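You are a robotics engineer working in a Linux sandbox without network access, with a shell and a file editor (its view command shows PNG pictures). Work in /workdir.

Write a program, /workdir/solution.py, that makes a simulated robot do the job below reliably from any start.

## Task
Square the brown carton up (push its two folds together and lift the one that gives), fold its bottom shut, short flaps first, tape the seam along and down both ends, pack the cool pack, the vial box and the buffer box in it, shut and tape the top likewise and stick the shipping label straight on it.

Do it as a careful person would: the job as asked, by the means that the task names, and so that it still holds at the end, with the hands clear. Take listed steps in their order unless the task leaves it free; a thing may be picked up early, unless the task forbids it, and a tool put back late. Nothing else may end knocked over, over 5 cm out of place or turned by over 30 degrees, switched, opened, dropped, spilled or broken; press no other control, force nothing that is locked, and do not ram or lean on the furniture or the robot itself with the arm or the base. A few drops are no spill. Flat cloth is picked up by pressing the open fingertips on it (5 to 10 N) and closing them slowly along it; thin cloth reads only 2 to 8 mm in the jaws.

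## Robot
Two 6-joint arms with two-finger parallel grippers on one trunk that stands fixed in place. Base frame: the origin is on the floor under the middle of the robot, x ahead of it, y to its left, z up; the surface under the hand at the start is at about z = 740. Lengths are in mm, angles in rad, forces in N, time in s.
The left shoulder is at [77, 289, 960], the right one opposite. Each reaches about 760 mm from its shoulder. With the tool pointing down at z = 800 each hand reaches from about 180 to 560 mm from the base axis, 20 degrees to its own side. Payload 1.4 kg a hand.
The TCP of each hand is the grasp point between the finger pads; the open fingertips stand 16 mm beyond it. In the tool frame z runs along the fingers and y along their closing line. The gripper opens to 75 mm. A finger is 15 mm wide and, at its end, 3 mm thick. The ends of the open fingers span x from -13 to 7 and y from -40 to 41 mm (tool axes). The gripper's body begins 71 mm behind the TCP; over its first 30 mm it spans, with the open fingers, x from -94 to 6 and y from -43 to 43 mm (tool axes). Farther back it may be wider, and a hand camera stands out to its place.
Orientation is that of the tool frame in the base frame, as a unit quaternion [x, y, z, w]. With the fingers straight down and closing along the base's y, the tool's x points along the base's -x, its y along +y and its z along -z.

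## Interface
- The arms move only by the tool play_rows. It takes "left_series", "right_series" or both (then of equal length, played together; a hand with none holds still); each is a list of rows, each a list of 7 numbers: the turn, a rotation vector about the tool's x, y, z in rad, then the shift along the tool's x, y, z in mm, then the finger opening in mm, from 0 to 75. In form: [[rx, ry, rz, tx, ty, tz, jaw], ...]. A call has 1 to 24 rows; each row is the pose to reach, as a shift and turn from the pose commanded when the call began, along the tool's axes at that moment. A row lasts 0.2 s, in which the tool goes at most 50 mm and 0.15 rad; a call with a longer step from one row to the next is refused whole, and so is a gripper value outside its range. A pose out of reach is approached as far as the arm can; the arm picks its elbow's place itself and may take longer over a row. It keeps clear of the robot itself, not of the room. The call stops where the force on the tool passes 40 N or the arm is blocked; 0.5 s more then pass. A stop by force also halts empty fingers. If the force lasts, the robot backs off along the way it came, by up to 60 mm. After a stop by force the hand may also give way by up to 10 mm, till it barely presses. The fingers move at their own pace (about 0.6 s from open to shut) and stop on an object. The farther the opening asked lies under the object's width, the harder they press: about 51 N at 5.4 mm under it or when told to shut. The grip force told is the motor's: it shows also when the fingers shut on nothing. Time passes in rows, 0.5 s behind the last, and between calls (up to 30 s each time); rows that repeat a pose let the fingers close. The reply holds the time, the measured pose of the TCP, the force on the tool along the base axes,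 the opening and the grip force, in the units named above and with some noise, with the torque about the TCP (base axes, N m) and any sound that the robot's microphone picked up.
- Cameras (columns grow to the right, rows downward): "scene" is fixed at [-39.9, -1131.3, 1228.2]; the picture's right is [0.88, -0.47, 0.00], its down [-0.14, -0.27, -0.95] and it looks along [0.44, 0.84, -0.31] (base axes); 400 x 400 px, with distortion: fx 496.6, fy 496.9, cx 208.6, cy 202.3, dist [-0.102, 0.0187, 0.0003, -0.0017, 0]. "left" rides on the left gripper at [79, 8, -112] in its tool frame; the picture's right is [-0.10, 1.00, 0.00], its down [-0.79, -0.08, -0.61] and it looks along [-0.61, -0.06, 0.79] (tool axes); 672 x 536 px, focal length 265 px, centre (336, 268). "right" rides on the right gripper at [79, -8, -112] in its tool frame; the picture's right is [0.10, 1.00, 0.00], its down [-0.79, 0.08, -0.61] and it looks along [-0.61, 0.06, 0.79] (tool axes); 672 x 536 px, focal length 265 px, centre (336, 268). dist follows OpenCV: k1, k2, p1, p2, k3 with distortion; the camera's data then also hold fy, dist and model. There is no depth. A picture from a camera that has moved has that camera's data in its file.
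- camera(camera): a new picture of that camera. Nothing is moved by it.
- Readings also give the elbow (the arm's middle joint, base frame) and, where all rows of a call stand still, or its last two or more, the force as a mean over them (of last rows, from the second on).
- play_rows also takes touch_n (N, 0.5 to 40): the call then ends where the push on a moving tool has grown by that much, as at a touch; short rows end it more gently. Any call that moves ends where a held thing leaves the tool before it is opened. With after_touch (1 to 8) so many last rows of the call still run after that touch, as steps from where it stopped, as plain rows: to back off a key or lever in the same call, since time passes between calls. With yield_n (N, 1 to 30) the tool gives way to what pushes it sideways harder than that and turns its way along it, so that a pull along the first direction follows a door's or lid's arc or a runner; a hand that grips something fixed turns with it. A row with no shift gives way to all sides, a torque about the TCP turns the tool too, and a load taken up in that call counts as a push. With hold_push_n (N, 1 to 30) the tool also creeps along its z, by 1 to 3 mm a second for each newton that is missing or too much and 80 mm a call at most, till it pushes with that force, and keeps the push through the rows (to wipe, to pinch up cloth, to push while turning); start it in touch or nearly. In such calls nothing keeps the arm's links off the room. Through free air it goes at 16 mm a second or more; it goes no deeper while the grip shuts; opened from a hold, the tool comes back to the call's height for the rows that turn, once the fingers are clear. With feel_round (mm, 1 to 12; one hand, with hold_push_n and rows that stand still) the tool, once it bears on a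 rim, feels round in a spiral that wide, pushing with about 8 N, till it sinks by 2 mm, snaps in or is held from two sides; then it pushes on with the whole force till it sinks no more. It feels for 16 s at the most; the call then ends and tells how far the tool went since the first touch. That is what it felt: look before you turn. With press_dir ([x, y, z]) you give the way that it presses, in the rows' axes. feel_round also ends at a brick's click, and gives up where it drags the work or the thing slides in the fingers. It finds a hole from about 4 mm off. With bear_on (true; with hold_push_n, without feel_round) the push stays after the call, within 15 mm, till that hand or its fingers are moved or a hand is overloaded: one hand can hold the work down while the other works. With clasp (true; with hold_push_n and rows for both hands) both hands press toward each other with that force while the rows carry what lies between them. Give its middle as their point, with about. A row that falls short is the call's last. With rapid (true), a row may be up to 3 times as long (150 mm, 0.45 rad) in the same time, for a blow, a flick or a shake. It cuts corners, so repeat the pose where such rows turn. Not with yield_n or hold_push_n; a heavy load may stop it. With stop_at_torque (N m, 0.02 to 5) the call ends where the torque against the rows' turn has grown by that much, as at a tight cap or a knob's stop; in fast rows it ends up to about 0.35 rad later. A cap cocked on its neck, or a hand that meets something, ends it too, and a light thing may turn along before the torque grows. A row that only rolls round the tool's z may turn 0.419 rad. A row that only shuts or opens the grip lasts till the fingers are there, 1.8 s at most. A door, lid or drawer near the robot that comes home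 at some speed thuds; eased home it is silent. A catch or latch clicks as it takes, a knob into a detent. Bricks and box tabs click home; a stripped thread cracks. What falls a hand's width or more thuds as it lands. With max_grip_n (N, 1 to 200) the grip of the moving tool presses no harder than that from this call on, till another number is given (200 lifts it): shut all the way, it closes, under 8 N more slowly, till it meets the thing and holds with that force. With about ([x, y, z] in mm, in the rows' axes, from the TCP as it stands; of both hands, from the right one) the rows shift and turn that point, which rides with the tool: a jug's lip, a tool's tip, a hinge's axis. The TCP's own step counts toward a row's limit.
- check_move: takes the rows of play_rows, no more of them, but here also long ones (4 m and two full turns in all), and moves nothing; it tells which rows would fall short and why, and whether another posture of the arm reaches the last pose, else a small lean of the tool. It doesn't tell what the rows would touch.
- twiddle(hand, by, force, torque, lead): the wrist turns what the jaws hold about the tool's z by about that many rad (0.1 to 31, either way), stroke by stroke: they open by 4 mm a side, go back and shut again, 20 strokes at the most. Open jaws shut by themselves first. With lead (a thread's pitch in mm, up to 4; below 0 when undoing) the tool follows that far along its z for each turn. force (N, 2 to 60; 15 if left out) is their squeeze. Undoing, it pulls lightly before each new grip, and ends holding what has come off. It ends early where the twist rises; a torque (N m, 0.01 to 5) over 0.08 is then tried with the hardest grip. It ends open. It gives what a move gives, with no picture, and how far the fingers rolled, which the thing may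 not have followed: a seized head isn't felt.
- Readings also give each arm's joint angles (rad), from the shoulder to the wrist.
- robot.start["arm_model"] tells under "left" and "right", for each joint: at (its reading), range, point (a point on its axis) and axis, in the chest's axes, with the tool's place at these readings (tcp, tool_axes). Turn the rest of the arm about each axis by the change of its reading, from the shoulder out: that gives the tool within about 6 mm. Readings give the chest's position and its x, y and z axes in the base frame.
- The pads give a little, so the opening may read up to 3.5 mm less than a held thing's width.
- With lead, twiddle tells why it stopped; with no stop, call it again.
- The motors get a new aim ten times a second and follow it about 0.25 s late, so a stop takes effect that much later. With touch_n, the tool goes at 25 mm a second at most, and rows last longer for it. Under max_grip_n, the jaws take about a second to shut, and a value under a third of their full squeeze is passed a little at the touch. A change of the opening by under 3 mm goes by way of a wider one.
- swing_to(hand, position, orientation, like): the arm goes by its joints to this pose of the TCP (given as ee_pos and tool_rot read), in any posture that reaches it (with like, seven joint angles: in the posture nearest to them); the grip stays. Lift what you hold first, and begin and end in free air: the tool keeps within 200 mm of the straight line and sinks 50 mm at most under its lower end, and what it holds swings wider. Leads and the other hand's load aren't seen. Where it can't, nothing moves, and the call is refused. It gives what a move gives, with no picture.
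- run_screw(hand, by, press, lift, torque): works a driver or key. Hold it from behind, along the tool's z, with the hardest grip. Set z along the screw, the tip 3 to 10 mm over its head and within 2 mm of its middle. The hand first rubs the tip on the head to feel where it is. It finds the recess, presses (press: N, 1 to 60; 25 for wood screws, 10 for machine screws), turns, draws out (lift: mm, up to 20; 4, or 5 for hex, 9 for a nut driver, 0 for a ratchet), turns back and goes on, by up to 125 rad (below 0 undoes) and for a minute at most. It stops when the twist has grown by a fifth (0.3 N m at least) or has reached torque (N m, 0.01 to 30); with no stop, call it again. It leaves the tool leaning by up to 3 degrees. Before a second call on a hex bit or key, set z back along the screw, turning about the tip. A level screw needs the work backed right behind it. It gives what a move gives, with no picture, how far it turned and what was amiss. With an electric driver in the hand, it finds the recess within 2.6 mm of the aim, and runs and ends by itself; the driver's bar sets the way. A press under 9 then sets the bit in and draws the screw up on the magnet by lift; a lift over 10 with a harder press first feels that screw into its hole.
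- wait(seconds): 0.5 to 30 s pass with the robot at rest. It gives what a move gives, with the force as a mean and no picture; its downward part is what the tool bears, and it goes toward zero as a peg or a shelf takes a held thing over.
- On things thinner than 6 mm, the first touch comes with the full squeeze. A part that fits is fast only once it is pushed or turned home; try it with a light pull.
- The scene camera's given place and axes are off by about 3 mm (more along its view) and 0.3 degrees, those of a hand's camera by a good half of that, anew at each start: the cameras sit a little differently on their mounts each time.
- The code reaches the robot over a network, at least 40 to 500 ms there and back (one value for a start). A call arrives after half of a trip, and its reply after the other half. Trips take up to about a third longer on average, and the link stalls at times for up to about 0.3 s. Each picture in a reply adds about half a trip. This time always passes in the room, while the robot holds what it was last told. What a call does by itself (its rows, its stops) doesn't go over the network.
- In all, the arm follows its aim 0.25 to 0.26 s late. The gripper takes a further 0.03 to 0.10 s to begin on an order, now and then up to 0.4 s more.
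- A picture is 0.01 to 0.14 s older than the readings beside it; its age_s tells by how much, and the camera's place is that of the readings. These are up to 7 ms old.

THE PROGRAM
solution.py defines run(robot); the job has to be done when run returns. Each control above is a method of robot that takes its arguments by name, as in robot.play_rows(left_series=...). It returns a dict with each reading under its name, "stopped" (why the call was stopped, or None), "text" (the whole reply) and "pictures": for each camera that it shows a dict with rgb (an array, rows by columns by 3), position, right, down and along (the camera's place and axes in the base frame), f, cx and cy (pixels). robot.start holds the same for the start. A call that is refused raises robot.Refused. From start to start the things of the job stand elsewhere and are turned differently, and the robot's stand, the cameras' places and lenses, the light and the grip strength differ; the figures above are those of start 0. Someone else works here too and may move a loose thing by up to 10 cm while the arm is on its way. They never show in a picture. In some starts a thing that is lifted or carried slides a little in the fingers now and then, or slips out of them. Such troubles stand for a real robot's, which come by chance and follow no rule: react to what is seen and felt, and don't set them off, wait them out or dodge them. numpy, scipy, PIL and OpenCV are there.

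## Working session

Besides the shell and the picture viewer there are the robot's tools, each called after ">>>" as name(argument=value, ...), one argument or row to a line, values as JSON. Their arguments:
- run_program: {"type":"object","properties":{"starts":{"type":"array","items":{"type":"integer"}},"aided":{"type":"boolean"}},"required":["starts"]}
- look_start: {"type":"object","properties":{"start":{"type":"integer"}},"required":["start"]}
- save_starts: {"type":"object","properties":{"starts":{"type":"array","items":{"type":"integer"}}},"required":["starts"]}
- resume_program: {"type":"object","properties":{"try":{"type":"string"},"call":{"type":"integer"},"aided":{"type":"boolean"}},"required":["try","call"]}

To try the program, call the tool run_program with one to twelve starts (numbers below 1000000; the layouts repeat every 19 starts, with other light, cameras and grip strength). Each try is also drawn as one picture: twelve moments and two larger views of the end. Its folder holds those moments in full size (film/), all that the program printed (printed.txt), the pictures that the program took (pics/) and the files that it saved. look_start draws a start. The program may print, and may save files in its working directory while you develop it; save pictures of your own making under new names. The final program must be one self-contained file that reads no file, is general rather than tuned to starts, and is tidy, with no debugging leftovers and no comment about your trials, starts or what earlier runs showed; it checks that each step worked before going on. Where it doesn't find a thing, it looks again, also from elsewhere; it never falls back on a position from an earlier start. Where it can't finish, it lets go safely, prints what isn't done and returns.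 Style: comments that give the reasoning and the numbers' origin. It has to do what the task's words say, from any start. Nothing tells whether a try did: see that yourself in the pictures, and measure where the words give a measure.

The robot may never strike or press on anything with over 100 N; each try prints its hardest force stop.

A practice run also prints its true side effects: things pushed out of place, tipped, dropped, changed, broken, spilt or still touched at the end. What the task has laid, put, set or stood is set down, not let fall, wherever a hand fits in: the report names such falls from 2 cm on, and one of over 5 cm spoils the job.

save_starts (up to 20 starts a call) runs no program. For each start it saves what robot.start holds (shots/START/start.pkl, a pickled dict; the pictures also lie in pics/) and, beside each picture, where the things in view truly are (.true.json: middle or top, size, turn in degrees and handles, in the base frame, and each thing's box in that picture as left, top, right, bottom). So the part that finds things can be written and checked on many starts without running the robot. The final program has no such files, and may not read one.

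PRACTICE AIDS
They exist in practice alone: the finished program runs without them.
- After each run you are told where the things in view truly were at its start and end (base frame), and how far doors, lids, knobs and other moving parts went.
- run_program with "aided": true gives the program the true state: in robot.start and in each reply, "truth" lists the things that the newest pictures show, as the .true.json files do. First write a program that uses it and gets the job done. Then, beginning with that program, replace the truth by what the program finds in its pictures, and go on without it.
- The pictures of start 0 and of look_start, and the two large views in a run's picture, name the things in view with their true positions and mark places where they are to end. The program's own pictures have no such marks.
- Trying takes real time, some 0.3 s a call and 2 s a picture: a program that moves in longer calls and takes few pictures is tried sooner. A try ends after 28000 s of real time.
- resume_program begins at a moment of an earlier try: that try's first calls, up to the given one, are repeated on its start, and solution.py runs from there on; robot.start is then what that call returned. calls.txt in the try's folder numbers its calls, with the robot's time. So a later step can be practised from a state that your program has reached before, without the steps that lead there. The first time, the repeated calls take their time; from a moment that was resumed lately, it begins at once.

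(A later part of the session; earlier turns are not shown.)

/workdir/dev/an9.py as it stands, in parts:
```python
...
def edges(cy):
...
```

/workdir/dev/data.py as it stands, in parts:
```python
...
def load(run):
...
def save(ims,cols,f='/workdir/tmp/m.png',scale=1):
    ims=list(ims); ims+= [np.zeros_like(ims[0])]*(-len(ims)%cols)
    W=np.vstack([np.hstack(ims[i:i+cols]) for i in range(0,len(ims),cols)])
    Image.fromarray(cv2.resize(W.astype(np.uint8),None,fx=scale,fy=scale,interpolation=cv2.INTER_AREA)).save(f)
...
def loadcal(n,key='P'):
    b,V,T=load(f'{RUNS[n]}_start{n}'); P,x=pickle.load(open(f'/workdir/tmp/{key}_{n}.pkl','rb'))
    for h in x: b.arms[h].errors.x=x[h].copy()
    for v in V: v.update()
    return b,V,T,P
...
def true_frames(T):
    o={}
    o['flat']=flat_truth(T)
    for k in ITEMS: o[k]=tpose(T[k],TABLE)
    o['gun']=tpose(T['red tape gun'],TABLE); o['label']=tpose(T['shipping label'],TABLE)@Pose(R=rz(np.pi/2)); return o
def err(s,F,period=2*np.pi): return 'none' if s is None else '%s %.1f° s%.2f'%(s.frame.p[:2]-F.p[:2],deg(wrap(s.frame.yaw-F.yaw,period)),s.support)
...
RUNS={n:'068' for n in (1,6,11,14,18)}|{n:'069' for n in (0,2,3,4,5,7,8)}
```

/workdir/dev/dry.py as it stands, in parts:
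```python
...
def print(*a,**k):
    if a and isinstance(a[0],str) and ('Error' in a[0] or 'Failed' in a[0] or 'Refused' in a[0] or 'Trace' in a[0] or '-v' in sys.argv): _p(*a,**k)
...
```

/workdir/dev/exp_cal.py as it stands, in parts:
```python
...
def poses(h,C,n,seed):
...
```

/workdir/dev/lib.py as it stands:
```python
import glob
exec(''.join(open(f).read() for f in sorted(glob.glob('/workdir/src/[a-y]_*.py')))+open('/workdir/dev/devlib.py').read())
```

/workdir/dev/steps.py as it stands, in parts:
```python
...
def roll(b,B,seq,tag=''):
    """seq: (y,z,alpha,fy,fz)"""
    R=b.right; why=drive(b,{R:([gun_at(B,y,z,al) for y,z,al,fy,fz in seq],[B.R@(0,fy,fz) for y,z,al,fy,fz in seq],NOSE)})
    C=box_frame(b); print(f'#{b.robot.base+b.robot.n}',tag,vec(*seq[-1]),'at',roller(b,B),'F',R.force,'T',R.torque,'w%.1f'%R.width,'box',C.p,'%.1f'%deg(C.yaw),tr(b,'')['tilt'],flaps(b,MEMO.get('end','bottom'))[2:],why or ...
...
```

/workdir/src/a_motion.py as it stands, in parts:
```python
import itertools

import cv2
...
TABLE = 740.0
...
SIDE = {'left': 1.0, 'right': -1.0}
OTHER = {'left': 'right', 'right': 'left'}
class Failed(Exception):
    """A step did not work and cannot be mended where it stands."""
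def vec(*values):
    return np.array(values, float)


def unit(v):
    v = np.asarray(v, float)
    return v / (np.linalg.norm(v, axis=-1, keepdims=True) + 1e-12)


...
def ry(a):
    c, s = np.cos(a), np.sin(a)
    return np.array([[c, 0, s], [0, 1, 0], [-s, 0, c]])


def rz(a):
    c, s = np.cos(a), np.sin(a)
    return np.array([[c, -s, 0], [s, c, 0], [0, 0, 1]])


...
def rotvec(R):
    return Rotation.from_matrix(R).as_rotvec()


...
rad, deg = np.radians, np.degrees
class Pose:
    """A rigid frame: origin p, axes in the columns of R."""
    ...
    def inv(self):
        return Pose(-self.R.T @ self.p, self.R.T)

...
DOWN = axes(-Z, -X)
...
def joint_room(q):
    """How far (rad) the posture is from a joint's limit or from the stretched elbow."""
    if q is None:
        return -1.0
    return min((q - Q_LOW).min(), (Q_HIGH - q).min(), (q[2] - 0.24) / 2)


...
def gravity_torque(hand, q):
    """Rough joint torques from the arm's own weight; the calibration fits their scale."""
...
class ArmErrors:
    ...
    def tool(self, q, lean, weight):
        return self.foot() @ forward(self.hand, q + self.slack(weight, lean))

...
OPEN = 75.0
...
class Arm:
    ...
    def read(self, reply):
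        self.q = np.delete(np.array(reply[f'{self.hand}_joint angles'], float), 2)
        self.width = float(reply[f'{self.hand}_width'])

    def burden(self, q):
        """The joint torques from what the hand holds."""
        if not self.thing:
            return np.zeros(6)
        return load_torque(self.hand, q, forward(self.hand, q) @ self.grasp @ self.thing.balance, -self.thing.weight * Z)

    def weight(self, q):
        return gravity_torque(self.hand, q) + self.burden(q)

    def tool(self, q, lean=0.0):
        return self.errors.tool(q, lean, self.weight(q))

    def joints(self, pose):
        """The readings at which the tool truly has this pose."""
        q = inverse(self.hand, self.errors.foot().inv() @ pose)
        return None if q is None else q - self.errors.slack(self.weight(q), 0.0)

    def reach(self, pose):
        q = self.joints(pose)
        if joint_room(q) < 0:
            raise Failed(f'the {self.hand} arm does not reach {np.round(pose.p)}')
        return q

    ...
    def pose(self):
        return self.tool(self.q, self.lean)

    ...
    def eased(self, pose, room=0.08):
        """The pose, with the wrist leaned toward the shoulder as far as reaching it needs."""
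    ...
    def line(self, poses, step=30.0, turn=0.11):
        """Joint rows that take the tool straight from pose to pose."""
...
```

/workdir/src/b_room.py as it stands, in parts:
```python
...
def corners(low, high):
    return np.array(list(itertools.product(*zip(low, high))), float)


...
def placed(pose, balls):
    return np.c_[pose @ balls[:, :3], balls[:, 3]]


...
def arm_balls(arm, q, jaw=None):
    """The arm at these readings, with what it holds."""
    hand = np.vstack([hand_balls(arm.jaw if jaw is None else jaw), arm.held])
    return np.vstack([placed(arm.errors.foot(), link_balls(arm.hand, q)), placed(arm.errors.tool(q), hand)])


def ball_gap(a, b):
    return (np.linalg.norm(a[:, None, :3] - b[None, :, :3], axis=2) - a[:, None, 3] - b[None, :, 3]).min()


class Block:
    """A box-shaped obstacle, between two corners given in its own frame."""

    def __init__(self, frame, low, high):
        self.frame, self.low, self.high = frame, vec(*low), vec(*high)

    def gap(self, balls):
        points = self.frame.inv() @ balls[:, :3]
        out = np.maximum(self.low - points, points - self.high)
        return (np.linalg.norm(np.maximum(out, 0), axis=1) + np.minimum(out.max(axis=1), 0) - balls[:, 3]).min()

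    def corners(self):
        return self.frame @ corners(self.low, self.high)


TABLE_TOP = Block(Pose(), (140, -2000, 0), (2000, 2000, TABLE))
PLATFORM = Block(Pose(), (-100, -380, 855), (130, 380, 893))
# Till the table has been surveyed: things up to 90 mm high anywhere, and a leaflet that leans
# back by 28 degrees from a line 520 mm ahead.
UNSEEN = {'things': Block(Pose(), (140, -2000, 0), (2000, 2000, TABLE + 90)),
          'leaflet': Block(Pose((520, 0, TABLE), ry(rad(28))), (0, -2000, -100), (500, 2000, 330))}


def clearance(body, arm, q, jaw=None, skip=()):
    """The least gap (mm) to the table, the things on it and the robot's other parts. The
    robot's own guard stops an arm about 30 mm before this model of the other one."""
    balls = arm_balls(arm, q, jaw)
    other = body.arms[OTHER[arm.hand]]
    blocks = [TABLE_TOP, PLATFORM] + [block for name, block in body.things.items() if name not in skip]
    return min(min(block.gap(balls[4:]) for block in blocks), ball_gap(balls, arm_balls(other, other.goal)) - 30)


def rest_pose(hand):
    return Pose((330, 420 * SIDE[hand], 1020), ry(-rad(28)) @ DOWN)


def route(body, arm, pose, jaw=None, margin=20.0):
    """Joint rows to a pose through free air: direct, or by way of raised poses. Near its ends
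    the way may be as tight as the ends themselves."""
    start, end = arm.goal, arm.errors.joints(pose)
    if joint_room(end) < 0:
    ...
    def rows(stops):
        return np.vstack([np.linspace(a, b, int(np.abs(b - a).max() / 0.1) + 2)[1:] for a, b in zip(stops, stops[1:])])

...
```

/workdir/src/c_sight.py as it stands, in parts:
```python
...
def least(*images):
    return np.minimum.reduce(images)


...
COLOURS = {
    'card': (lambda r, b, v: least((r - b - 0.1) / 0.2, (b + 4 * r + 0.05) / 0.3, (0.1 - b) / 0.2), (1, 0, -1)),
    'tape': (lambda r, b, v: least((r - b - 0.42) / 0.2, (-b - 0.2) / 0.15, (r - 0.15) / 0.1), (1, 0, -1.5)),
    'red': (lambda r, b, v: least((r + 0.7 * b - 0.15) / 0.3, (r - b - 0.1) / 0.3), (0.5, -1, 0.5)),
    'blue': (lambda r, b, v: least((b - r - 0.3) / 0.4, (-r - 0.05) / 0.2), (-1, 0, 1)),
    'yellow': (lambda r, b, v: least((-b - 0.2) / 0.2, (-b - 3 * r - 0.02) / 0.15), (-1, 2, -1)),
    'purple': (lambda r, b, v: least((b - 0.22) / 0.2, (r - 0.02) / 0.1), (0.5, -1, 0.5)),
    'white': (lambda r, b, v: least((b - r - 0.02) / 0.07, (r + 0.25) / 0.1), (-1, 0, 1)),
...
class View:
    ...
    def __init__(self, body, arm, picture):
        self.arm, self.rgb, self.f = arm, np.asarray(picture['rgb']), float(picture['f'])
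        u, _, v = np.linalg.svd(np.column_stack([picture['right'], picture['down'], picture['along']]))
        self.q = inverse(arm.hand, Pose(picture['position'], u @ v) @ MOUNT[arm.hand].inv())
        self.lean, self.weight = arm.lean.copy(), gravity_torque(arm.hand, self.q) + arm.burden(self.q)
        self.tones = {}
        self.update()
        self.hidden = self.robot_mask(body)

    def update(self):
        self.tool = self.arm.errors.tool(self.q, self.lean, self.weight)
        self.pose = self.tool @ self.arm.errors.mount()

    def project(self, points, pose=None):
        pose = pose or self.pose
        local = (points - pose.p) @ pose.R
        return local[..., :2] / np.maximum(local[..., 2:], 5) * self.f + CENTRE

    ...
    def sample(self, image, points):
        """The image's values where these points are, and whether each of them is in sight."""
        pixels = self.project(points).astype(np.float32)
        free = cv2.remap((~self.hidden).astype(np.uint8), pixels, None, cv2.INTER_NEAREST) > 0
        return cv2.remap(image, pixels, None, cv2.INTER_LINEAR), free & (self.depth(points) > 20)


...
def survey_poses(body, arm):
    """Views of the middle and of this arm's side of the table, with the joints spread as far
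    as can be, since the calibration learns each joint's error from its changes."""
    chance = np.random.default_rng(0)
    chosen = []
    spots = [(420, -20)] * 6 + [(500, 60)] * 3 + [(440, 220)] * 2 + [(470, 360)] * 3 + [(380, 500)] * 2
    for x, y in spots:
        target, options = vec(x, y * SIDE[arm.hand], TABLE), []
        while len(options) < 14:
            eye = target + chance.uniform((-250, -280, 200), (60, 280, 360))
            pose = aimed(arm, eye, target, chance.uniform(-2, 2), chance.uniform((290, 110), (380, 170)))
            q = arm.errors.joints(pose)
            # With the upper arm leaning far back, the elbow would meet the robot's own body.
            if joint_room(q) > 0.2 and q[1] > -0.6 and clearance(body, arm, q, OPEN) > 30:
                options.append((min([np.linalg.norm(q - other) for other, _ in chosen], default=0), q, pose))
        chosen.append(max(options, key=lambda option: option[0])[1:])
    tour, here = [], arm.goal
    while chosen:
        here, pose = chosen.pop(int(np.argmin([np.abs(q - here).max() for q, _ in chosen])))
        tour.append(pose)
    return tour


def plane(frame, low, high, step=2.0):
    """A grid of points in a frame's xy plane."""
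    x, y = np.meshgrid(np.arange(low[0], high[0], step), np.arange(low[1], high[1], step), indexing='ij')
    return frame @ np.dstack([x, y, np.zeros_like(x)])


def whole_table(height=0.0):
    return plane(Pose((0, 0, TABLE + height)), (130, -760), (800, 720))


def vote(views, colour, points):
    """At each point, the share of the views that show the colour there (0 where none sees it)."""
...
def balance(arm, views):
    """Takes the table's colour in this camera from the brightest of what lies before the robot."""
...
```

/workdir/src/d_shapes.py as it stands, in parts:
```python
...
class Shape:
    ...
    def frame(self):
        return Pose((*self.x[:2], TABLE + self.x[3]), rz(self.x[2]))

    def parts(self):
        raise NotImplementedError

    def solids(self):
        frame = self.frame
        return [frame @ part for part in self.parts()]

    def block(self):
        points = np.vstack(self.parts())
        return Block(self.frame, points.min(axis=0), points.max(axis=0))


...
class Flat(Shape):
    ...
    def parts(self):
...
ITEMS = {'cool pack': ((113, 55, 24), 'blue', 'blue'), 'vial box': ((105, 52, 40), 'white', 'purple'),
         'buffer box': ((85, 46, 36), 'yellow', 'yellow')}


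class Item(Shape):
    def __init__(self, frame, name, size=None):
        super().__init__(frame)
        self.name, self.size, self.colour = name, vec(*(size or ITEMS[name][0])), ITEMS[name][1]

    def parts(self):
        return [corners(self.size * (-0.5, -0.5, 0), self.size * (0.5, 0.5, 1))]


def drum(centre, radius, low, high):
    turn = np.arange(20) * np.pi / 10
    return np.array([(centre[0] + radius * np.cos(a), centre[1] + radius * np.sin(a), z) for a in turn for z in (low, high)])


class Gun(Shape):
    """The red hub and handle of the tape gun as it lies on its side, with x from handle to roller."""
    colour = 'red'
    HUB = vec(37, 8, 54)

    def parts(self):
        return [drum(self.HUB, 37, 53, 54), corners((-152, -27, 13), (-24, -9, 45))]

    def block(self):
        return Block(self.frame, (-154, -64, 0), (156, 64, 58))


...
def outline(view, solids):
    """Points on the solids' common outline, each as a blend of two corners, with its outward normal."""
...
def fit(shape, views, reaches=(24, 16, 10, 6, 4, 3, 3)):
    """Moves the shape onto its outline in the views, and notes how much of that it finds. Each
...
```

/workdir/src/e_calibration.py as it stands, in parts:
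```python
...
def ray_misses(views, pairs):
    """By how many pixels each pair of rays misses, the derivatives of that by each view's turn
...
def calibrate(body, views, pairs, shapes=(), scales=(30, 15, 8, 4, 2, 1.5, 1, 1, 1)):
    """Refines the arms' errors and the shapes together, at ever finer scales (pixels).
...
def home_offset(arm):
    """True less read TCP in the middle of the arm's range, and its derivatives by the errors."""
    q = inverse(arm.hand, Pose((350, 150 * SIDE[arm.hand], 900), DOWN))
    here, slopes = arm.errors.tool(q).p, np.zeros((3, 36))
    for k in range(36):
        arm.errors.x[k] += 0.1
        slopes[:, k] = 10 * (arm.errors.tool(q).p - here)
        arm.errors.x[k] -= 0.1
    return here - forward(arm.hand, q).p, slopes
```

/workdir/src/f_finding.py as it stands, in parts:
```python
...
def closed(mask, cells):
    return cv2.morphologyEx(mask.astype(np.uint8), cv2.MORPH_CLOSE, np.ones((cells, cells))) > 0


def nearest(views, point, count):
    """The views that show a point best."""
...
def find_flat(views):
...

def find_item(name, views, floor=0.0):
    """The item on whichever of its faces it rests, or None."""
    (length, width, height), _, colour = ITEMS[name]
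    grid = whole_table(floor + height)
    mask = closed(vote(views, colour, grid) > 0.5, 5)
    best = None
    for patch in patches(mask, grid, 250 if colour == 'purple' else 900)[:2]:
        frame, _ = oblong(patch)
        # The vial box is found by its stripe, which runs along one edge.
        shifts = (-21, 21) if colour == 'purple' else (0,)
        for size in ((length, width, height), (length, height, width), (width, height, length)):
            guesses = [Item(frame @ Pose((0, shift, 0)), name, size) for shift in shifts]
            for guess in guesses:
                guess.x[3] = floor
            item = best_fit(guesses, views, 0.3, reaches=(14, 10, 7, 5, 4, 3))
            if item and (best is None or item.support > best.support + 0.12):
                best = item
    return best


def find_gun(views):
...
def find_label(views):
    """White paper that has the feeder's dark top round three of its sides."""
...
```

```bash
cd /workdir; python3 - <<'E'
s=open('src/b_room.py').read()
s=s.replace("placed(arm.errors.tool(q), hand)","placed(arm.tool(q), hand)")
a=s.index("class Block:")
s=s[:a]+'''class Block:
    """A box-shaped obstacle, between two corners given in its own frame."""

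    def __init__(self, frame, low, high):
        self.frame, self.low, self.high = frame, vec(*low), vec(*high)

    def gap(self, balls):
        points = self.frame.inv() @ balls[:, :3]
        out = np.maximum(self.low - points, points - self.high)
        return (np.linalg.norm(np.maximum(out, 0), axis=1) + np.minimum(out.max(axis=1), 0) - balls[:, 3]).min()


TABLE_TOP = Block(Pose(), (140, -2000, 0), (2000, 2000, TABLE))
PLATFORM = Block(Pose(), (-100, -380, 855), (130, 380, 893))
# Till the table has been surveyed: things up to 90 mm high anywhere, and a leaflet that leans
# back by 28 degrees from a line 520 mm ahead.
UNSEEN = {'things': Block(Pose(), (140, -2000, 0), (2000, 2000, TABLE + 90)),
          'leaflet': Block(Pose((520, 0, TABLE), ry(rad(28))), (0, -2000, -100), (500, 2000, 330))}


def gap_to(things, balls):
    return min((thing.gap(balls) for thing in things), default=1000.0)


def clearance(body, arm, q, jaw=None):
    """The least gap (mm) to the table, the things on it and the robot's other parts. The
    robot's own guard stops an arm about 30 mm before this model of the other one."""
    balls, other = arm_balls(arm, q, jaw), body.arms[OTHER[arm.hand]]
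    return min(gap_to([TABLE_TOP, PLATFORM, *body.things.values()], balls[4:]),
               ball_gap(balls, arm_balls(other, other.goal)) - 30)


def rest_pose(hand):
    return Pose((330, 420 * SIDE[hand], 1020), ry(-rad(28)) @ DOWN)


def route(body, arm, pose, jaw=None, margin=20.0):
    """Joint rows to a pose through free air: direct, or by way of raised poses. Near its ends
    the way may be as tight as the ends themselves."""
    start, end = arm.goal, arm.reach(pose)
    jaw = max(arm.jaw, jaw or 0)

    def raised(q, rise):
        return arm.joints(arm.eased(arm.tool(q) + rise * Z))

    def ways():
        yield []
        for rise in (50, 110, 190):
            yield from ([raised(end, rise)], [raised(start, rise)], [raised(start, rise), raised(end, rise)])
        rest = arm.joints(rest_pose(arm.hand))
        yield from ([rest], [raised(start, 100), rest, raised(end, 100)])

    tight = [clearance(body, arm, q, jaw) - 3 for q in (start, end)]
    best = -np.inf, None
    for way in ways():
        if all(joint_room(q) > 0.02 for q in way):
            stops = [start] + way + [end]
            path = np.vstack([np.linspace(a, b, int(np.abs(b - a).max() / 0.1) + 2)[1:] for a, b in zip(stops, stops[1:])])
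            spare = min(clearance(body, arm, q, jaw)
                        - min(margin, tight[0] + 40 * np.abs(q - start).max(), tight[1] + 40 * np.abs(q - end).max())
                        for q in path)
            best = max(best, (spare, path), key=lambda option: option[0])
            if spare >= 0:
                break
    if best[0] < -0.75 * margin:
        raise Failed(f'the {arm.hand} arm finds no free way to {np.round(pose.p)}')
    return list(best[1])


def travel(body, poses, jaw=None):
    """Takes hands through free air to poses ({arm: pose}): together where their ways keep apart,
    else in turn, first the one whose goal is freer of the other."""
    def play(paths):
        for arm in paths:
            arm.trim = np.zeros(6)
        body.play(paths, None if jaw is None else {arm: jaw for arm in paths}, {arm: np.zeros(6) for arm in paths})

    if len(poses) == 2:
        try:
            paths = {arm: route(body, arm, pose, jaw) for arm, pose in poses.items()}
            if all(ball_gap(*[arm_balls(arm, rows[round(t * (len(rows) - 1))], OPEN) for arm, rows in paths.items()]) > 45
                   for t in np.linspace(0.1, 1, 10)):
                return play(paths)
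        except Failed:
            pass
    for arm in sorted(poses, key=lambda arm: -clearance(body, arm, arm.reach(poses[arm]), jaw)):
        play({arm: route(body, arm, poses[arm], jaw)})


def rest(body, *arms):
    travel(body, {arm: rest_pose(arm.hand) for arm in arms})
'''
open('src/b_room.py','w').write(s)
s=open('src/c_sight.py').read()
s=s.replace("gravity_torque(arm.hand, self.q) + arm.burden(self.q)","arm.weight(self.q)").replace("arm.errors.joints(","arm.joints(")
open('src/c_sight.py','w').write(s)
s=open('src/e_calibration.py').read()
s=s.replace("arm.errors.tool(q).p","arm.tool(q).p")
open('src/e_calibration.py','w').write(s)
E
cat > tmp/t4.py <<'E'
exec(open('/workdir/dev/data.py').read())
ims=[]
for n in (7,8,3):
    b,V,T,P=loadcal(n)
    for a in b.both: balance(a,V)
    g=find_gun(V); v=max(nearest(V,g.frame.p,6),key=lambda v:unit(v.pose.p-g.frame.p)[2])
    G=plane(g.frame+(0,0,45),(-180,-100),(180,100),.6); im=v.sample(v.rgb,G)[0].transpose(1,0,2)[::-1].copy()
    for x in range(-150,151,50):
        for y in (-50,0,50): cv2.drawMarker(im,(int((x+180)/.6),int((100-y)/.6)),(0,255,0),0,6)
    ims.append(im); print(g.frame.inv()@v.pose.p)
save(ims,3,scale=.85)
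E
python3 tmp/t4.py
```

```text
[-169.6   19.5  338.7]
[-47.   74.9 305. ]
[-18.8  33.5 331.6]
```

View /workdir/tmp/m.png

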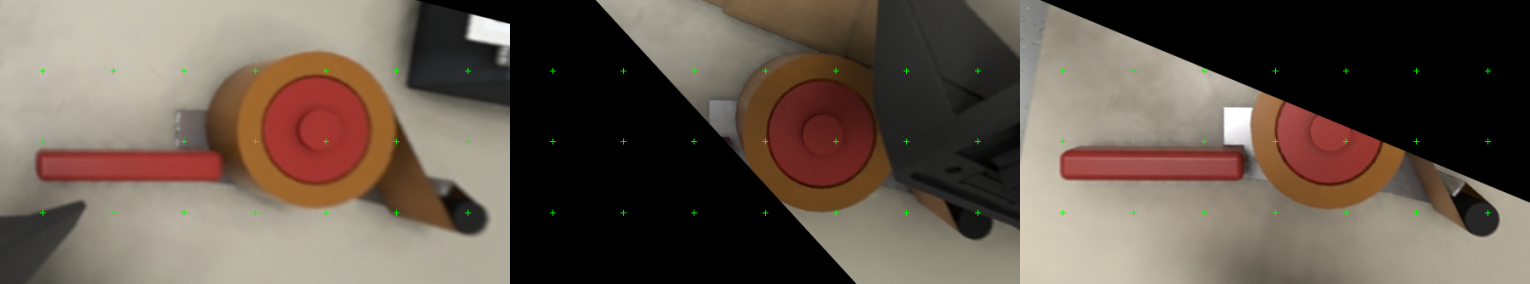

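```bash
cd /workdir; python3 - <<'E'
s=open('src/b_room.py').read()
a=s.index("class Block:"); b=s.index("TABLE_TOP =")
s=s[:a]+'''class Block:
    """An obstacle between two corners given in its own frame, widened in x and y by a rounded rim."""

    def __init__(self, frame, low, high, rim=0.0):
        self.frame, self.low, self.high, self.rim = frame, vec(*low), vec(*high), rim

    def gaps(self, balls):
        points = self.frame.inv() @ balls[:, :3]
        out = np.maximum(self.low - points, points - self.high)
        level = np.hypot(*np.maximum(out[:, :2], 0).T) + np.minimum(out[:, :2].max(axis=1), 0) - self.rim
        out = np.c_[level, out[:, 2]]
        return np.hypot(*np.maximum(out, 0).T) + np.minimum(out.max(axis=1), 0) - balls[:, 3]

    def gap(self, balls):
        return self.gaps(balls).min()

    def balls(self):
        """Points along its lower and upper edges."""
        ring = np.array([self.low, (self.high[0], *self.low[1:]), (*self.high[:2], self.low[2]), (self.low[0], self.high[1], self.low[2])])
        points = []
        for k, (a, b) in enumerate(zip(ring, np.roll(ring, -1, axis=0))):
            out = rz(k * np.pi / 2) @ -Y * self.rim
            points += list(np.linspace(a, b, int(np.linalg.norm(b - a) / 22) + 2) + out)
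            points += [b + rz(turn) @ out for turn in rad((22, 45, 68)) if self.rim]
        points = np.vstack([points, np.array(points) + Z * (self.high[2] - self.low[2])])
        return np.c_[self.frame @ points, np.zeros(len(points))]


'''+s[b:]
open('src/b_room.py','w').write(s)

s=open('src/d_shapes.py').read()
s=s.replace('''    def block(self):
        points = np.vstack(self.parts())
        return Block(self.frame, points.min(axis=0), points.max(axis=0))
''','''    def bounds(self):
        """The room that it takes up, as the arguments of Blocks in its own frame."""
        points = np.vstack(self.parts())
        return [(points.min(axis=0), points.max(axis=0))]

    def gaps(self, balls):
        frame = self.frame
        return np.min([Block(frame, *bound).gaps(balls) for bound in self.bounds()], axis=0)

    def gap(self, balls):
        return self.gaps(balls).min()

    def balls(self):
        return np.vstack([Block(Pose(), *bound).balls() for bound in self.bounds()])

    def moved(self, frame):
        other = copy.copy(self)
        other.x = np.r_[frame.p[:2], frame.yaw, frame.p[2] - TABLE, self.x[4:]]
        return other
''')
s=s.replace('''    def block(self):
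        return Block(self.frame, (-154, -64, 0), (156, 64, 58))
''','''    def bounds(self):
        return [((37, 8, 0), (37, 8, 58), 55), ((-152, -28, 0), (-24, -7, 45)), ((-45, -25, 0), (0, 25, 5)),
                ((80, -45, 0), (115, 0, 54)), ((115, -64, 0), (155, -28, 54))]
''')
s=s.replace('''    def block(self):
        return Block(self.frame, (-57, -61, 0), (87, 61, self.HEIGHT))
''','''    def bounds(self):
        return [((-34, -60, 0), (86, 60, self.HEIGHT)), ((-57, -38, self.HEIGHT - 3), (0, 38, self.HEIGHT))]
''')
s=s.replace('''    HUB = vec(37, 8, 54)
''','''    HUB = vec(37, 8, 54)
    weight, balance = 6.0, vec(15, -5, 25)      # N, from the arm's sag under it; and where that acts
''')
s=s.replace('''class Item(Shape):
''','''class Item(Shape):
    weight, balance = 1.0, np.zeros(3)

''')
s=s.replace('''        return [corners(self.size * (-0.5, -0.5, 0), self.size * (0.5, 0.5, 1))]
''','''        return [corners(self.size * (-0.5, -0.5, 0), self.size * (0.5, 0.5, 1))]

    def bounds(self):
        # The cool pack's cap stands out of one of its ends by 9 mm.
        size = self.size + 18 * (self.size == 113)
        return [(size * (-0.5, -0.5, 0), size * (0.5, 0.5, 1))]
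''')
open('src/d_shapes.py','w').write(s)
s=open('src/a_motion.py').read()
s=s.replace("import itertools\n","import copy\nimport itertools\n")
open('src/a_motion.py','w').write(s)

s=open('src/f_finding.py').read()
s=s.replace('''        for size in ((length, width, height), (length, height, width), (width, height, length)):
''','''        for size in ((length, width, height), (length, height, width), (width, height, length))[:faces]:
''').replace("def find_item(name, views, floor=0.0):","def find_item(name, views, faces=1):").replace('''"""The item on whichever of its faces it rests, or None."""''','''"""The item as it lay at first or, after a fall, on any of its three faces; or None."""''').replace("whole_table(floor + height)","whole_table(height)").replace('''            for guess in guesses:
                guess.x[3] = floor
''','')
s+='''

def find_leaflet(views, pairs):
    """The leaning plane that holds the most of the matched spots behind the work."""
    pairs = pairs[np.abs(ray_misses(views, pairs)[0]) < 1.5]
    places, turns = np.array([view.pose.p for view in views]), np.array([view.pose.R for view in views])
    i, j = pairs[:, :2].astype(int).T
    a, b = np.einsum('nij,nj->ni', turns[i], pairs[:, 2:5]), np.einsum('nij,nj->ni', turns[j], pairs[:, 5:])
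    normal = np.cross(a, b)
    square = (normal ** 2).sum(axis=1)
    spots = (places[i] + a * ((np.cross(places[j] - places[i], b) * normal).sum(axis=1) / (square + 1e-9))[:, None])[square > 0.04]
    spots = spots[((spots > (450, -600, TABLE + 15)) & (spots < (950, 600, TABLE + 290))).all(axis=1)]
    best = 40, None
    for turn in (rz(yaw) @ ry(lean) for yaw in rad(np.arange(-40, 41)) for lean in rad(np.arange(14, 38, 2))):
        counts = np.histogram(spots @ turn[:, 0], np.arange(-300, 900, 3))[0]
        counts = counts[1:] + counts[:-1]
        best = max(best, (counts.max(), (turn, 3 * counts.argmax() - 297)), key=lambda option: option[0])
    if best[1] is None:
        return None
    turn, depth = best[1]
    local = spots @ turn
    across = np.percentile(local[np.abs(local[:, 0] - depth) < 4, 1], (1, 99))
    # It is 420 mm wide and 300 mm long up its slope, and its foot stands out by 10 mm.
    foot = turn @ (depth, across.mean(), (TABLE - turn[2, 0] * depth) / turn[2, 2])
    half = max(210, 420 - np.ptp(across) / 2 - 20)
    return Block(Pose(foot, turn), (-10, -half, -100), (150, half, 305))


class Ground:
    """Where things may be put: the table, where it is bare or only the job's things stand on it."""

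    def __init__(self, views, things):
        self.grid = whole_table()
        cells = np.c_[self.grid.reshape(-1, 3), np.zeros(self.grid[..., 0].size)]
        taken = np.min([thing.gaps(cells) for thing in things], axis=0).reshape(self.grid.shape[:2]) < 25
        bare = cv2.morphologyEx(np.uint8(vote(views, 'table', self.grid) > 0.3), cv2.MORPH_OPEN, np.ones((5, 5))) > 0
        labels, _ = ndimage.label(bare | taken)
        bare &= labels == np.bincount(labels[labels > 0]).argmax()
        table = np.zeros(bare.shape, np.uint8)
        cv2.fillConvexPoly(table, cv2.convexHull(cv2.findNonZero(np.uint8(bare))), 1)
        self.room = 2 * ndimage.distance_transform_edt(np.pad((table > 0) & closed(bare | taken, 7), 1))[1:-1, 1:-1]

    def gap(self, balls):
        return ndimage.map_coordinates(self.room, (balls[:, :2] - self.grid[0, 0, :2]).T / 2, order=0).min()
'''
open('src/f_finding.py','w').write(s)
E
cat > tmp/t3.py <<'E'
exec(open('/workdir/dev/data.py').read())
ims=[]
for n in sorted(RUNS):
    b,V,T,P=loadcal(n); F=true_frames(T); t=time.time()
    for a in b.both: balance(a,V)
    S={'flat':find_flat(V),'gun':find_gun(V),'label':find_label(V)}|{k:find_item(k,V) for k in ITEMS}
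    e=lambda:' '.join('%s %s'%(k[0],err(s,F[k],np.pi if k in ITEMS else 2*np.pi).replace(' s','/')) for k,s in S.items())
    e0=e(); t1=time.time(); calibrate(b,V,P,[S[k] for k in ('flat','gun','label')],(3,2,1.5,1,1,1))
    for k in ITEMS: S[k] and fit(S[k],nearest(V,S[k].frame.p,6),(5,4,3))
    t2=time.time(); lf=find_leaflet(V,P); g=Ground(V,[s for s in S.values() if s])
    print(n,e0,'\n  ',e(),'\n   lf',lf and (lf.frame.p,deg(rotvec(lf.frame.R)),int(lf.high[1])),'%.0f %.0f %.0f'%(t1-t,t2-t1,time.time()-t2))
    pickle.dump(({h:a.errors.x for h,a in b.arms.items()},S,lf,g),open(f'tmp/W_{n}.pkl','wb'))
    im=np.dstack([np.clip(g.room*20,0,255)]*3).astype(np.uint8)
    for s in list(S.values()):
        if s:
            for p in s.frame@s.balls()[:,:3]: cv2.circle(im,(int((p[1]+760)/2),int((p[0]-130)/2)),2,(255,0,0),-1)
    if lf: cv2.line(im,*[(int((p[1]+760)/2),int((p[0]-130)/2)) for p in lf.frame@vec((-10,-lf.high[1],0),(-10,lf.high[1],0))],(0,160,255),3)
    ims.append(im[::-1,::-1])
save(ims,3,scale=.6)
E
time python3 tmp/t3.py
```

```text
0 f [-1.2  4. ] -0.5°/0.98 g [-1.6  5. ] 0.8°/0.98 l [-5.8  3.9] -0.1°/0.99 c [-3.2  5.4] 0.5°/0.55 v [-2.3  4.5] 0.4°/0.59 b [-6.8  7.9] 2.6°/0.46 
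   f [0.  3.4] -0.5°/0.98 g [-0.2  4.8] 0.6°/0.98 l [0.2 3.6] -0.1°/0.99 c [-1.5  5.6] 0.1°/0.67 v [-0.9  4.1] 0.3°/0.60 b [-6.5  9.3] 0.1°/0.53 
   lf (array([672.6, -37.1, 740. ]), array([ 0.3, 30. , -1. ]), 226) 26 4 3
1 f [-0.7 -4. ] 0.4°/0.99 g [ 4.9 -2.8] 0.7°/0.88 l [ 0.5 -3.4] 0.5°/0.96 c [-1.1 -1.7] -0.6°/0.74 v [-0.8 -3.9] 0.2°/0.83 b [-6.6  0.3] 3.1°/0.39 
   f [ 0.6 -4.4] 0.5°/0.99 g [ 5.5 -2. ] 0.8°/0.88 l [ 3.3 -2.6] 0.7°/0.96 c [-1.2 -1.6] 0.0°/0.72 v [-0.1 -4.7] 0.3°/0.79 b [-6.6 -0.2] 4.7°/0.43 
   lf (array([615.2,  15.6, 740. ]), array([ 0.5, 30. , -2. ]), 215) 14 4 3
2 f [-1. -5.] 0.3°/0.99 g [ 1.3 -3.5] 0.8°/0.97 l [-0.3 -3.4] 0.3°/0.98 c [-6.6 -6.7] -0.3°/0.76 v [-1.8 -5.9] 0.3°/0.90 b [-3.3 -4.4] -2.8°/0.44 
   f [-0.6 -5.3] 0.3°/0.99 g [ 1.8 -4.5] 0.7°/0.97 l [ 0.9 -4.4] 0.3°/0.98 c [-6.1 -5.9] -0.4°/0.74 v [-1.3 -5.4] 0.3°/0.86 b [-0.5 -4.5] -0.1°/0.54 
   lf (array([609.8,  66.6, 740. ]), array([-0.3, 30. ,  1. ]), 229) 15 4 3
3 f [-0.6 -2.2] 0.0°/0.98 g [ 0.3 -1. ] 0.6°/0.98 l [-2.7 -1.9] 0.1°/0.99 c [0.5 2.6] 0.2°/0.65 v [-0.4 -2.2] 0.4°/0.72 b [-0.7 -1.2] -0.3°/0.81 
   f [-0.1 -2.8] 0.1°/0.98 g [ 0.7 -2.1] 0.6°/0.98 l [-0.5 -2.9] 0.1°/0.99 c [1.4 2.5] 0.5°/0.64 v [-0.1 -2.7] 0.5°/0.69 b [ 1.5 -1.3] 0.3°/0.82 
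   lf (array([659.3, -11.3, 740. ]), array([ 0., 30.,  0.]), 223) 14 4 3
4 f [-3.2  2.9] 0.7°/0.97 g [0.8 4.8] 1.1°/0.96 l [-2.6  3.9] 0.7°/0.97 c [-4.2  6.1] 0.8°/0.53 v [-3.7  2.9] -0.3°/0.67 b [-2.9  4.2] 0.3°/0.71 
   f [-1.7  2.4] 0.8°/0.97 g [1.7 4.2] 1.1°/0.96 l [-0.4  4. ] 0.6°/0.97 c [-2.6  7.2] 0.9°/0.64 v [-2.6  3. ] -0.3°/0.69 b [-0.8  4. ] 0.4°/0.72 
   lf (array([613.1,  75.6, 740. ]), array([-0.3, 30. ,  1. ]), 218) 17 5 3
5 f [-1.6 -5.4] -0.2°/0.99 g [-3.4 -4.2] 0.1°/0.99 l [-5. -6.] -0.3°/0.98 c [-1.3 -3.3] 0.4°/0.62 v [-1.  -5.3] -0.6°/0.61 b [-5.  -2.8] 7.3°/0.65 
   f [-0.3 -4.9] -0.1°/0.99 g [-2.2 -4.1] -0.0°/0.99 l [-2.3 -5.7] -0.3°/0.98 c [ 1.  -2.8] 0.9°/0.74 v [ 0.7 -4.1] -0.5°/0.64 b [-1.3 -2. ] 6.5°/0.74 
   lf (array([708.5,  31.1, 740. ]), array([ 0.3, 30. , -1. ]), 219) 14 4 3
6 f [-1.1 -2.6] 0.5°/0.98 g [-0.3 -0.9] 0.5°/0.98 l [-0.7 -1.2] -0.3°/0.99 c [-2.  -5.5] 1.6°/0.68 v [-0.4 -2.3] -0.2°/0.65 b [ 0. -2.] -0.0°/0.69 
   f [-0.4 -3.1] 0.5°/0.98 g [ 0.3 -1.5] 0.6°/0.98 l [-0.1 -1.7] -0.2°/0.99 c [-1.8 -5.2] 2.1°/0.75 v [ 0.2 -2.2] -0.2°/0.70 b [ 0.7 -1.7] -0.0°/0.72 
   lf (array([546.3, -53.8, 740. ]), array([ 2.1, 30. , -7.8]), 217) 18 5 3
7 f [-3.2  1.8] -0.3°/0.99 g [-5.   3.7] 0.1°/0.99 l [-7.4  0.9] -0.2°/0.97 c [6.2 0.6] -0.1°/0.46 v [-1.7  0.8] -0.2°/0.81 b [-3.8 -1.3] -1.9°/0.48 
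   f [-2.1  1.4] -0.3°/0.99 g [-4.6  1.4] -0.0°/0.99 l [-5.2  0.1] -0.3°/0.97 c [8.  2.7] -0.1°/0.53 v [-0.7  2.3] -0.4°/0.82 b [-0.4  1. ] -1.3°/0.64 
   lf (array([657.5,  86.2, 740. ]), array([ 0.3, 30. , -1. ]), 218) 17 3 3
8 f [0.  2.3] -0.2°/0.95 g [-2.3  3.6] 0.3°/0.96 l [-6.1  1.5] -0.2°/0.98 c [ 3.2 -1. ] -0.6°/0.61 v [-0.8  3.3] 0.0°/0.64 b [1.3 3.3] -0.4°/0.94 
   f [0.7 2.2] -0.1°/0.95 g [-1.2  2.7] 0.2°/0.96 l [-2.1  0.9] -0.4°/0.98 c [ 6.1 -1.2] -0.1°/0.70 v [0.6 3.3] 0.1°/0.61 b [2.9 3.5] -0.3°/0.94 
   lf (array([653.3, 152.8, 740. ]), array([-0.3, 30. ,  1. ]), 229) 18 5 3
11 f [3.1 2. ] -0.2°/0.99 g [1.5 2.1] -0.1°/0.97 l [0.5 1.2] 0.2°/0.98 c [ 5.  -1.7] -0.8°/0.74 v [3.5 2.4] 0.2°/0.64 b [2.2 1.6] -0.0°/0.62 
   f [3.  1.9] -0.1°/0.99 g [1.2 1.9] 0.0°/0.97 l [1.6 1. ] 0.2°/0.98 c [ 4.9 -1.4] -1.0°/0.73 v [3.4 2.6] 0.3°/0.63 b [4.2 1.3] -0.8°/0.65 
   lf (array([571.6,  69.3, 740. ]), array([-0.3, 30. ,  1. ]), 220) 15 5 3
14 f [ 1.4 -0.1] -0.5°/0.96 g [-0.8  1.4] -0.2°/0.99 l [-1.6 -0.5] -0.3°/0.98 c [0.9 1.3] 0.8°/0.73 v [2.  4.2] 0.4°/0.73 b [3.9 0.9] -0.2°/0.94 
   f [2.8 0.5] -0.6°/0.96 g [-1.4  2.4] -0.2°/0.99 l [-0.9  0.4] -0.5°/0.98 c [1.8 0.8] 0.3°/0.85 v [3.1 3.2] 0.4°/0.70 b [6.  1.1] -0.4°/0.94 
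   lf (array([624.7,  54.5, 740. ]), array([ 0., 30.,  0.]), 218) 16 4 2
18 f [0.3 2. ] -0.3°/0.99 g [0.1 2.4] 0.2°/0.99 l [-1.2  0.3] -0.5°/0.98 c [4. 5.] 0.1°/0.79 v [1.3 2.5] 0.3°/0.82 b [0.6 1.8] -0.1°/0.73 
   f [-1.1  2.4] -0.3°/0.99 g [-1.2  2.8] 0.2°/0.99 l [-1.4  1.4] -0.2°/0.98 c [2.8 5.9] 0.3°/0.75 v [0.2 2.6] 0.2°/0.84 b [-0.3  2.1] -0.4°/0.77 
   lf (array([617.3,  41.1, 740. ]), array([ 0.8, 30. , -2.9]), 218) 13 4 2
real	4m57.337s
user	5m9.444s
sys	0m11.930s
```

View /workdir/tmp/m.png

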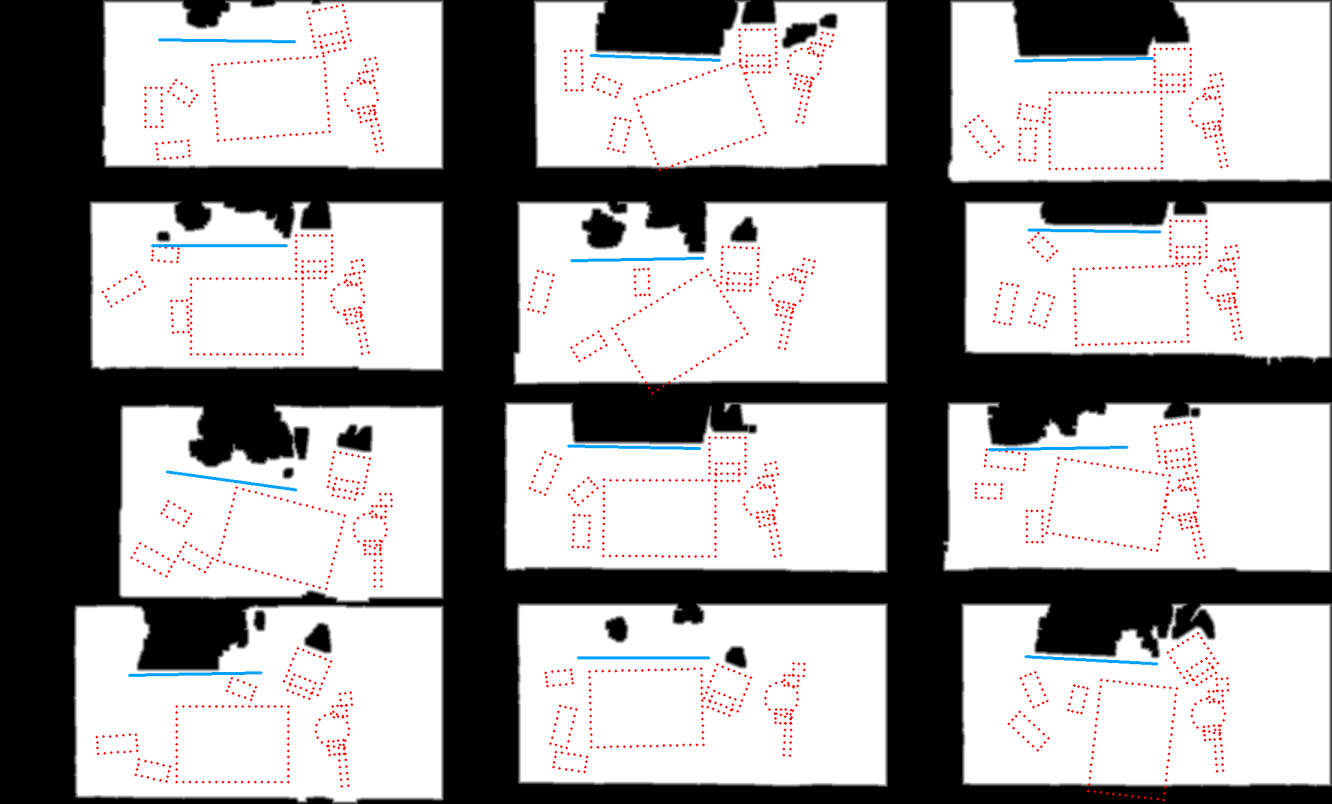

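```bash
cd /workdir; cat >> dev/data.py <<'E'
def loadw(n):
    b,V,T,P=loadcal(n); x,S,lf,g=pickle.load(open(f'/workdir/tmp/W_{n}.pkl','rb'))
    for h in x: b.arms[h].errors.x=x[h].copy()
    for v in V: v.update()
    for a in b.both: balance(a,V)
    return b,V,T,P,S,lf,g
E
cat > tmp/t4.py <<'E'
exec(open('/workdir/dev/data.py').read())
ims=[];rows=[]
for n in (0,1,5,2):
    b,V,T,P,S,lf,g=loadw(n); s=S['buffer box']
    for v in nearest(V,s.frame.p,4):
        c=v.project(s.frame.p+(0,0,18)); im=cv2.resize(cv2.getRectSubPix(v.rgb,(110,110),tuple(c)),None,fx=2,fy=2,interpolation=cv2.INTER_CUBIC)
        for p in outline(v,s.solids())[1]: cv2.circle(im,tuple(np.round((p-c+55)*2).astype(int)),1,(0,255,0),-1)
        ims.append(np.clip(im*1.4,0,255))
    G=whole_table(); tot=0;cnt=0
    for v in V:
        L=cv2.GaussianBlur(np.log(v.rgb.astype(np.float32).mean(2)+10),(0,0),1.2); E=cv2.morphologyEx(L,cv2.MORPH_GRADIENT,np.ones((9,9)))
        e,ok=v.sample(E,G); w=ok/np.linalg.norm(G-v.pose.p,axis=2)**2; tot=tot+w*(e<.07); cnt=cnt+w
    rows.append(cv2.resize(np.dstack([255*tot/(cnt+1e-12)]*3)[::-1,::-1],(440,220)))
ims=np.vstack([np.hstack(ims[:8]),np.hstack(ims[8:]),np.hstack(rows)]); save([ims],1,scale=.9)
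E
python3 tmp/t4.py
```

```text
(no output)
```

View /workdir/tmp/m.png

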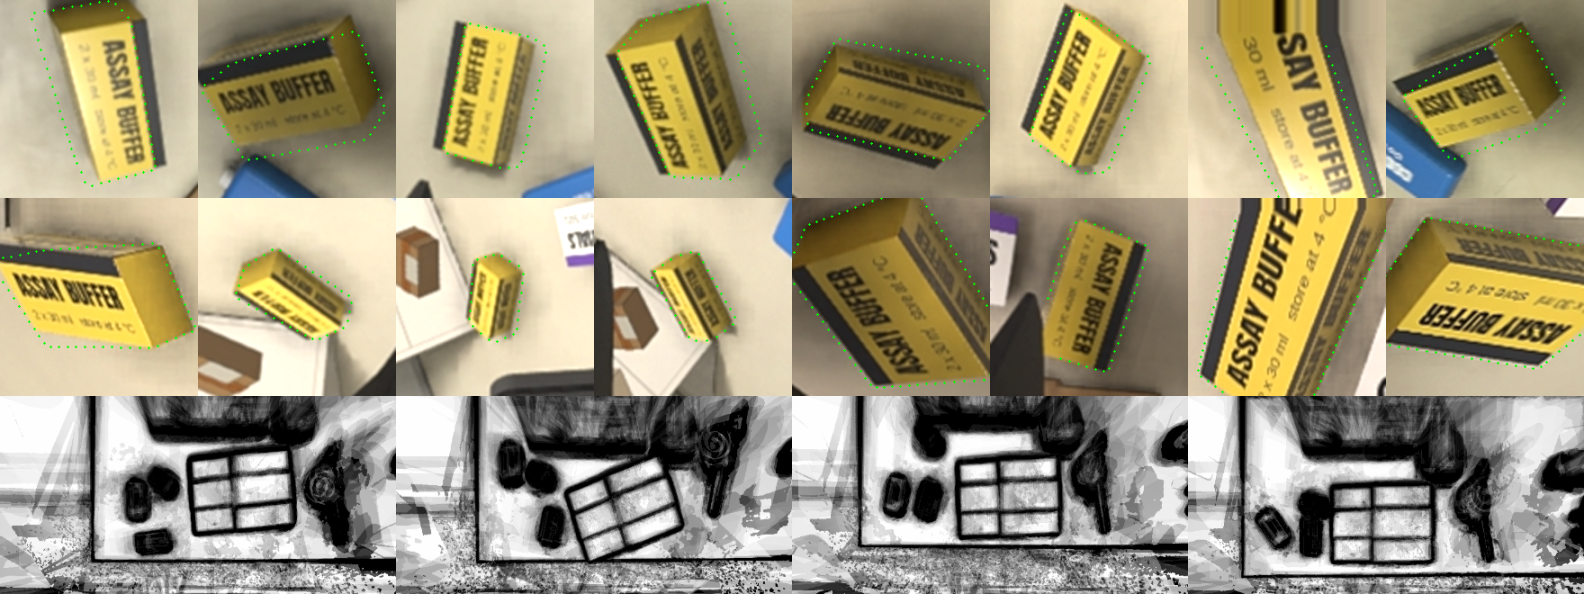

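```bash
cd /workdir; python3 - <<'E'
s=open('src/c_sight.py').read()
s=s.replace("""    'purple':""","""    'yellow or dark': (lambda r, b, v: np.maximum(least((-b - 0.2) / 0.2, (-b - 3 * r - 0.02) / 0.15),
                                                  least((-v - 0.9) / 0.3, (0.15 - r) / 0.1, (r + 0.25) / 0.1)), (0, 0, -1)),
    'purple':""")
s=s.replace("""(1, 0, -1)),
}""","""(1, 0, -1)),
    'smooth': (lambda r, b, v: (0.09 - cv2.morphologyEx(cv2.GaussianBlur(v, (0, 0), 1), cv2.MORPH_GRADIENT, np.ones((9, 9)))) / 0.03,
               (0, 0, 0)),
}""")
open('src/c_sight.py','w').write(s)
s=open('src/d_shapes.py').read()
s=s.replace("((85, 46, 36), 'yellow', 'yellow')","((85, 46, 36), 'yellow or dark', 'yellow')")
open('src/d_shapes.py','w').write(s)
s=open('src/f_finding.py').read()
s=s.replace("""        self.room = 2 * ndimage.distance_transform_edt(np.pad((table > 0) & closed(bare | taken, 7), 1))[1:-1, 1:-1]
""","""        # Whatever else stands there shows edges from all sides, even if it has the table's colour.
        free = (table > 0) & closed(taken | bare & (vote(views, 'smooth', self.grid) > 0.12), 7)
        self.room = 2 * ndimage.distance_transform_edt(np.pad(free, 1))[1:-1, 1:-1]
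""")
open('src/f_finding.py','w').write(s)
E
cat > tmp/t4.py <<'E'
exec(open('/workdir/dev/data.py').read())
ims=[]
for n in sorted(RUNS):
    b,V,T,P,S,lf,g=loadw(n); F=true_frames(T); S['buffer box']=s=find_item('buffer box',V); print(n,err(S['flat'],F['flat']),err(s,F['buffer box'],np.pi),end='; ')
    g=Ground(V,list(S.values())); pickle.dump(({h:a.errors.x for h,a in b.arms.items()},S,lf,g),open(f'tmp/W_{n}.pkl','wb'))
    ims.append(np.dstack([np.clip(g.room*20,0,255)]*3)[::-1,::-1])
save(ims,4,scale=.35)
E
python3 tmp/t4.py; python3 - <<'E'
import pickle,glob
for f in sorted(glob.glob('/workdir/runs/0[2-6]*_start7/shots.pkl')):
    S=pickle.load(open(f,'rb')); h=[s['cam'][0] for s in S if s['cam']!='scene']
    if h: print(f.split('/')[3][:3],''.join(h),end=' ')
E
```

```text
0 [0.  3.4] -0.5° s0.98 [0.7 4.6] 0.1° s0.75; 1 [ 0.6 -4.4] 0.5° s0.99 [-1.  -2.9] 1.5° s0.77; 2 [-0.6 -5.3] 0.3° s0.99 [-1.  -4.1] 0.2° s0.81; 3 [-0.1 -2.8] 0.1° s0.98 [ 0.3 -1.5] 0.3° s0.98; 4 [-1.7  2.4] 0.8° s0.97 [-1.   3.8] 0.5° s0.88; 5 [-0.3 -4.9] -0.1° s0.99 [ 0.9 -4.9] 0.0° s0.88; 6 [-0.4 -3.1] 0.5° s0.98 [ 0.7 -1.7] -0.2° s0.72; 7 [-2.1  1.4] -0.3° s0.99 [-1.2  1.2] -0.5° s0.78; 8 [0.7 2.2] -0.1° s0.95 [2. 3.] -0.3° s0.96; 11 [3.  1.9] -0.1° s0.99 [2.8 1.1] -0.5° s0.89; 14 [2.8 0.5] -0.6° s0.96 [4.9 1.3] -0.3° s1.00; 18 [-1.1  2.4] -0.3° s0.99 [-0.2  2.9] 0.1° s0.82; 025 lr 026 rl 031 rl 032 rl 039 rl 043 rl 044 rrrrrr 045 rrrrr 046 lr 047 lll 048 llll 049 llll 050 llllll 051 lllll 052 l 053 l 054 l 055 r 056 r 057 r 058 llll 059 r 061 rrrlrrl 062 lllllllll 063 lll 064 rrrr 065 rrlrrllrr 066 lrrlrlllllrl 067 lrlllrrrrrrl 069 rrrrrrrrrrrrrrrrllllllllllllllll 
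```

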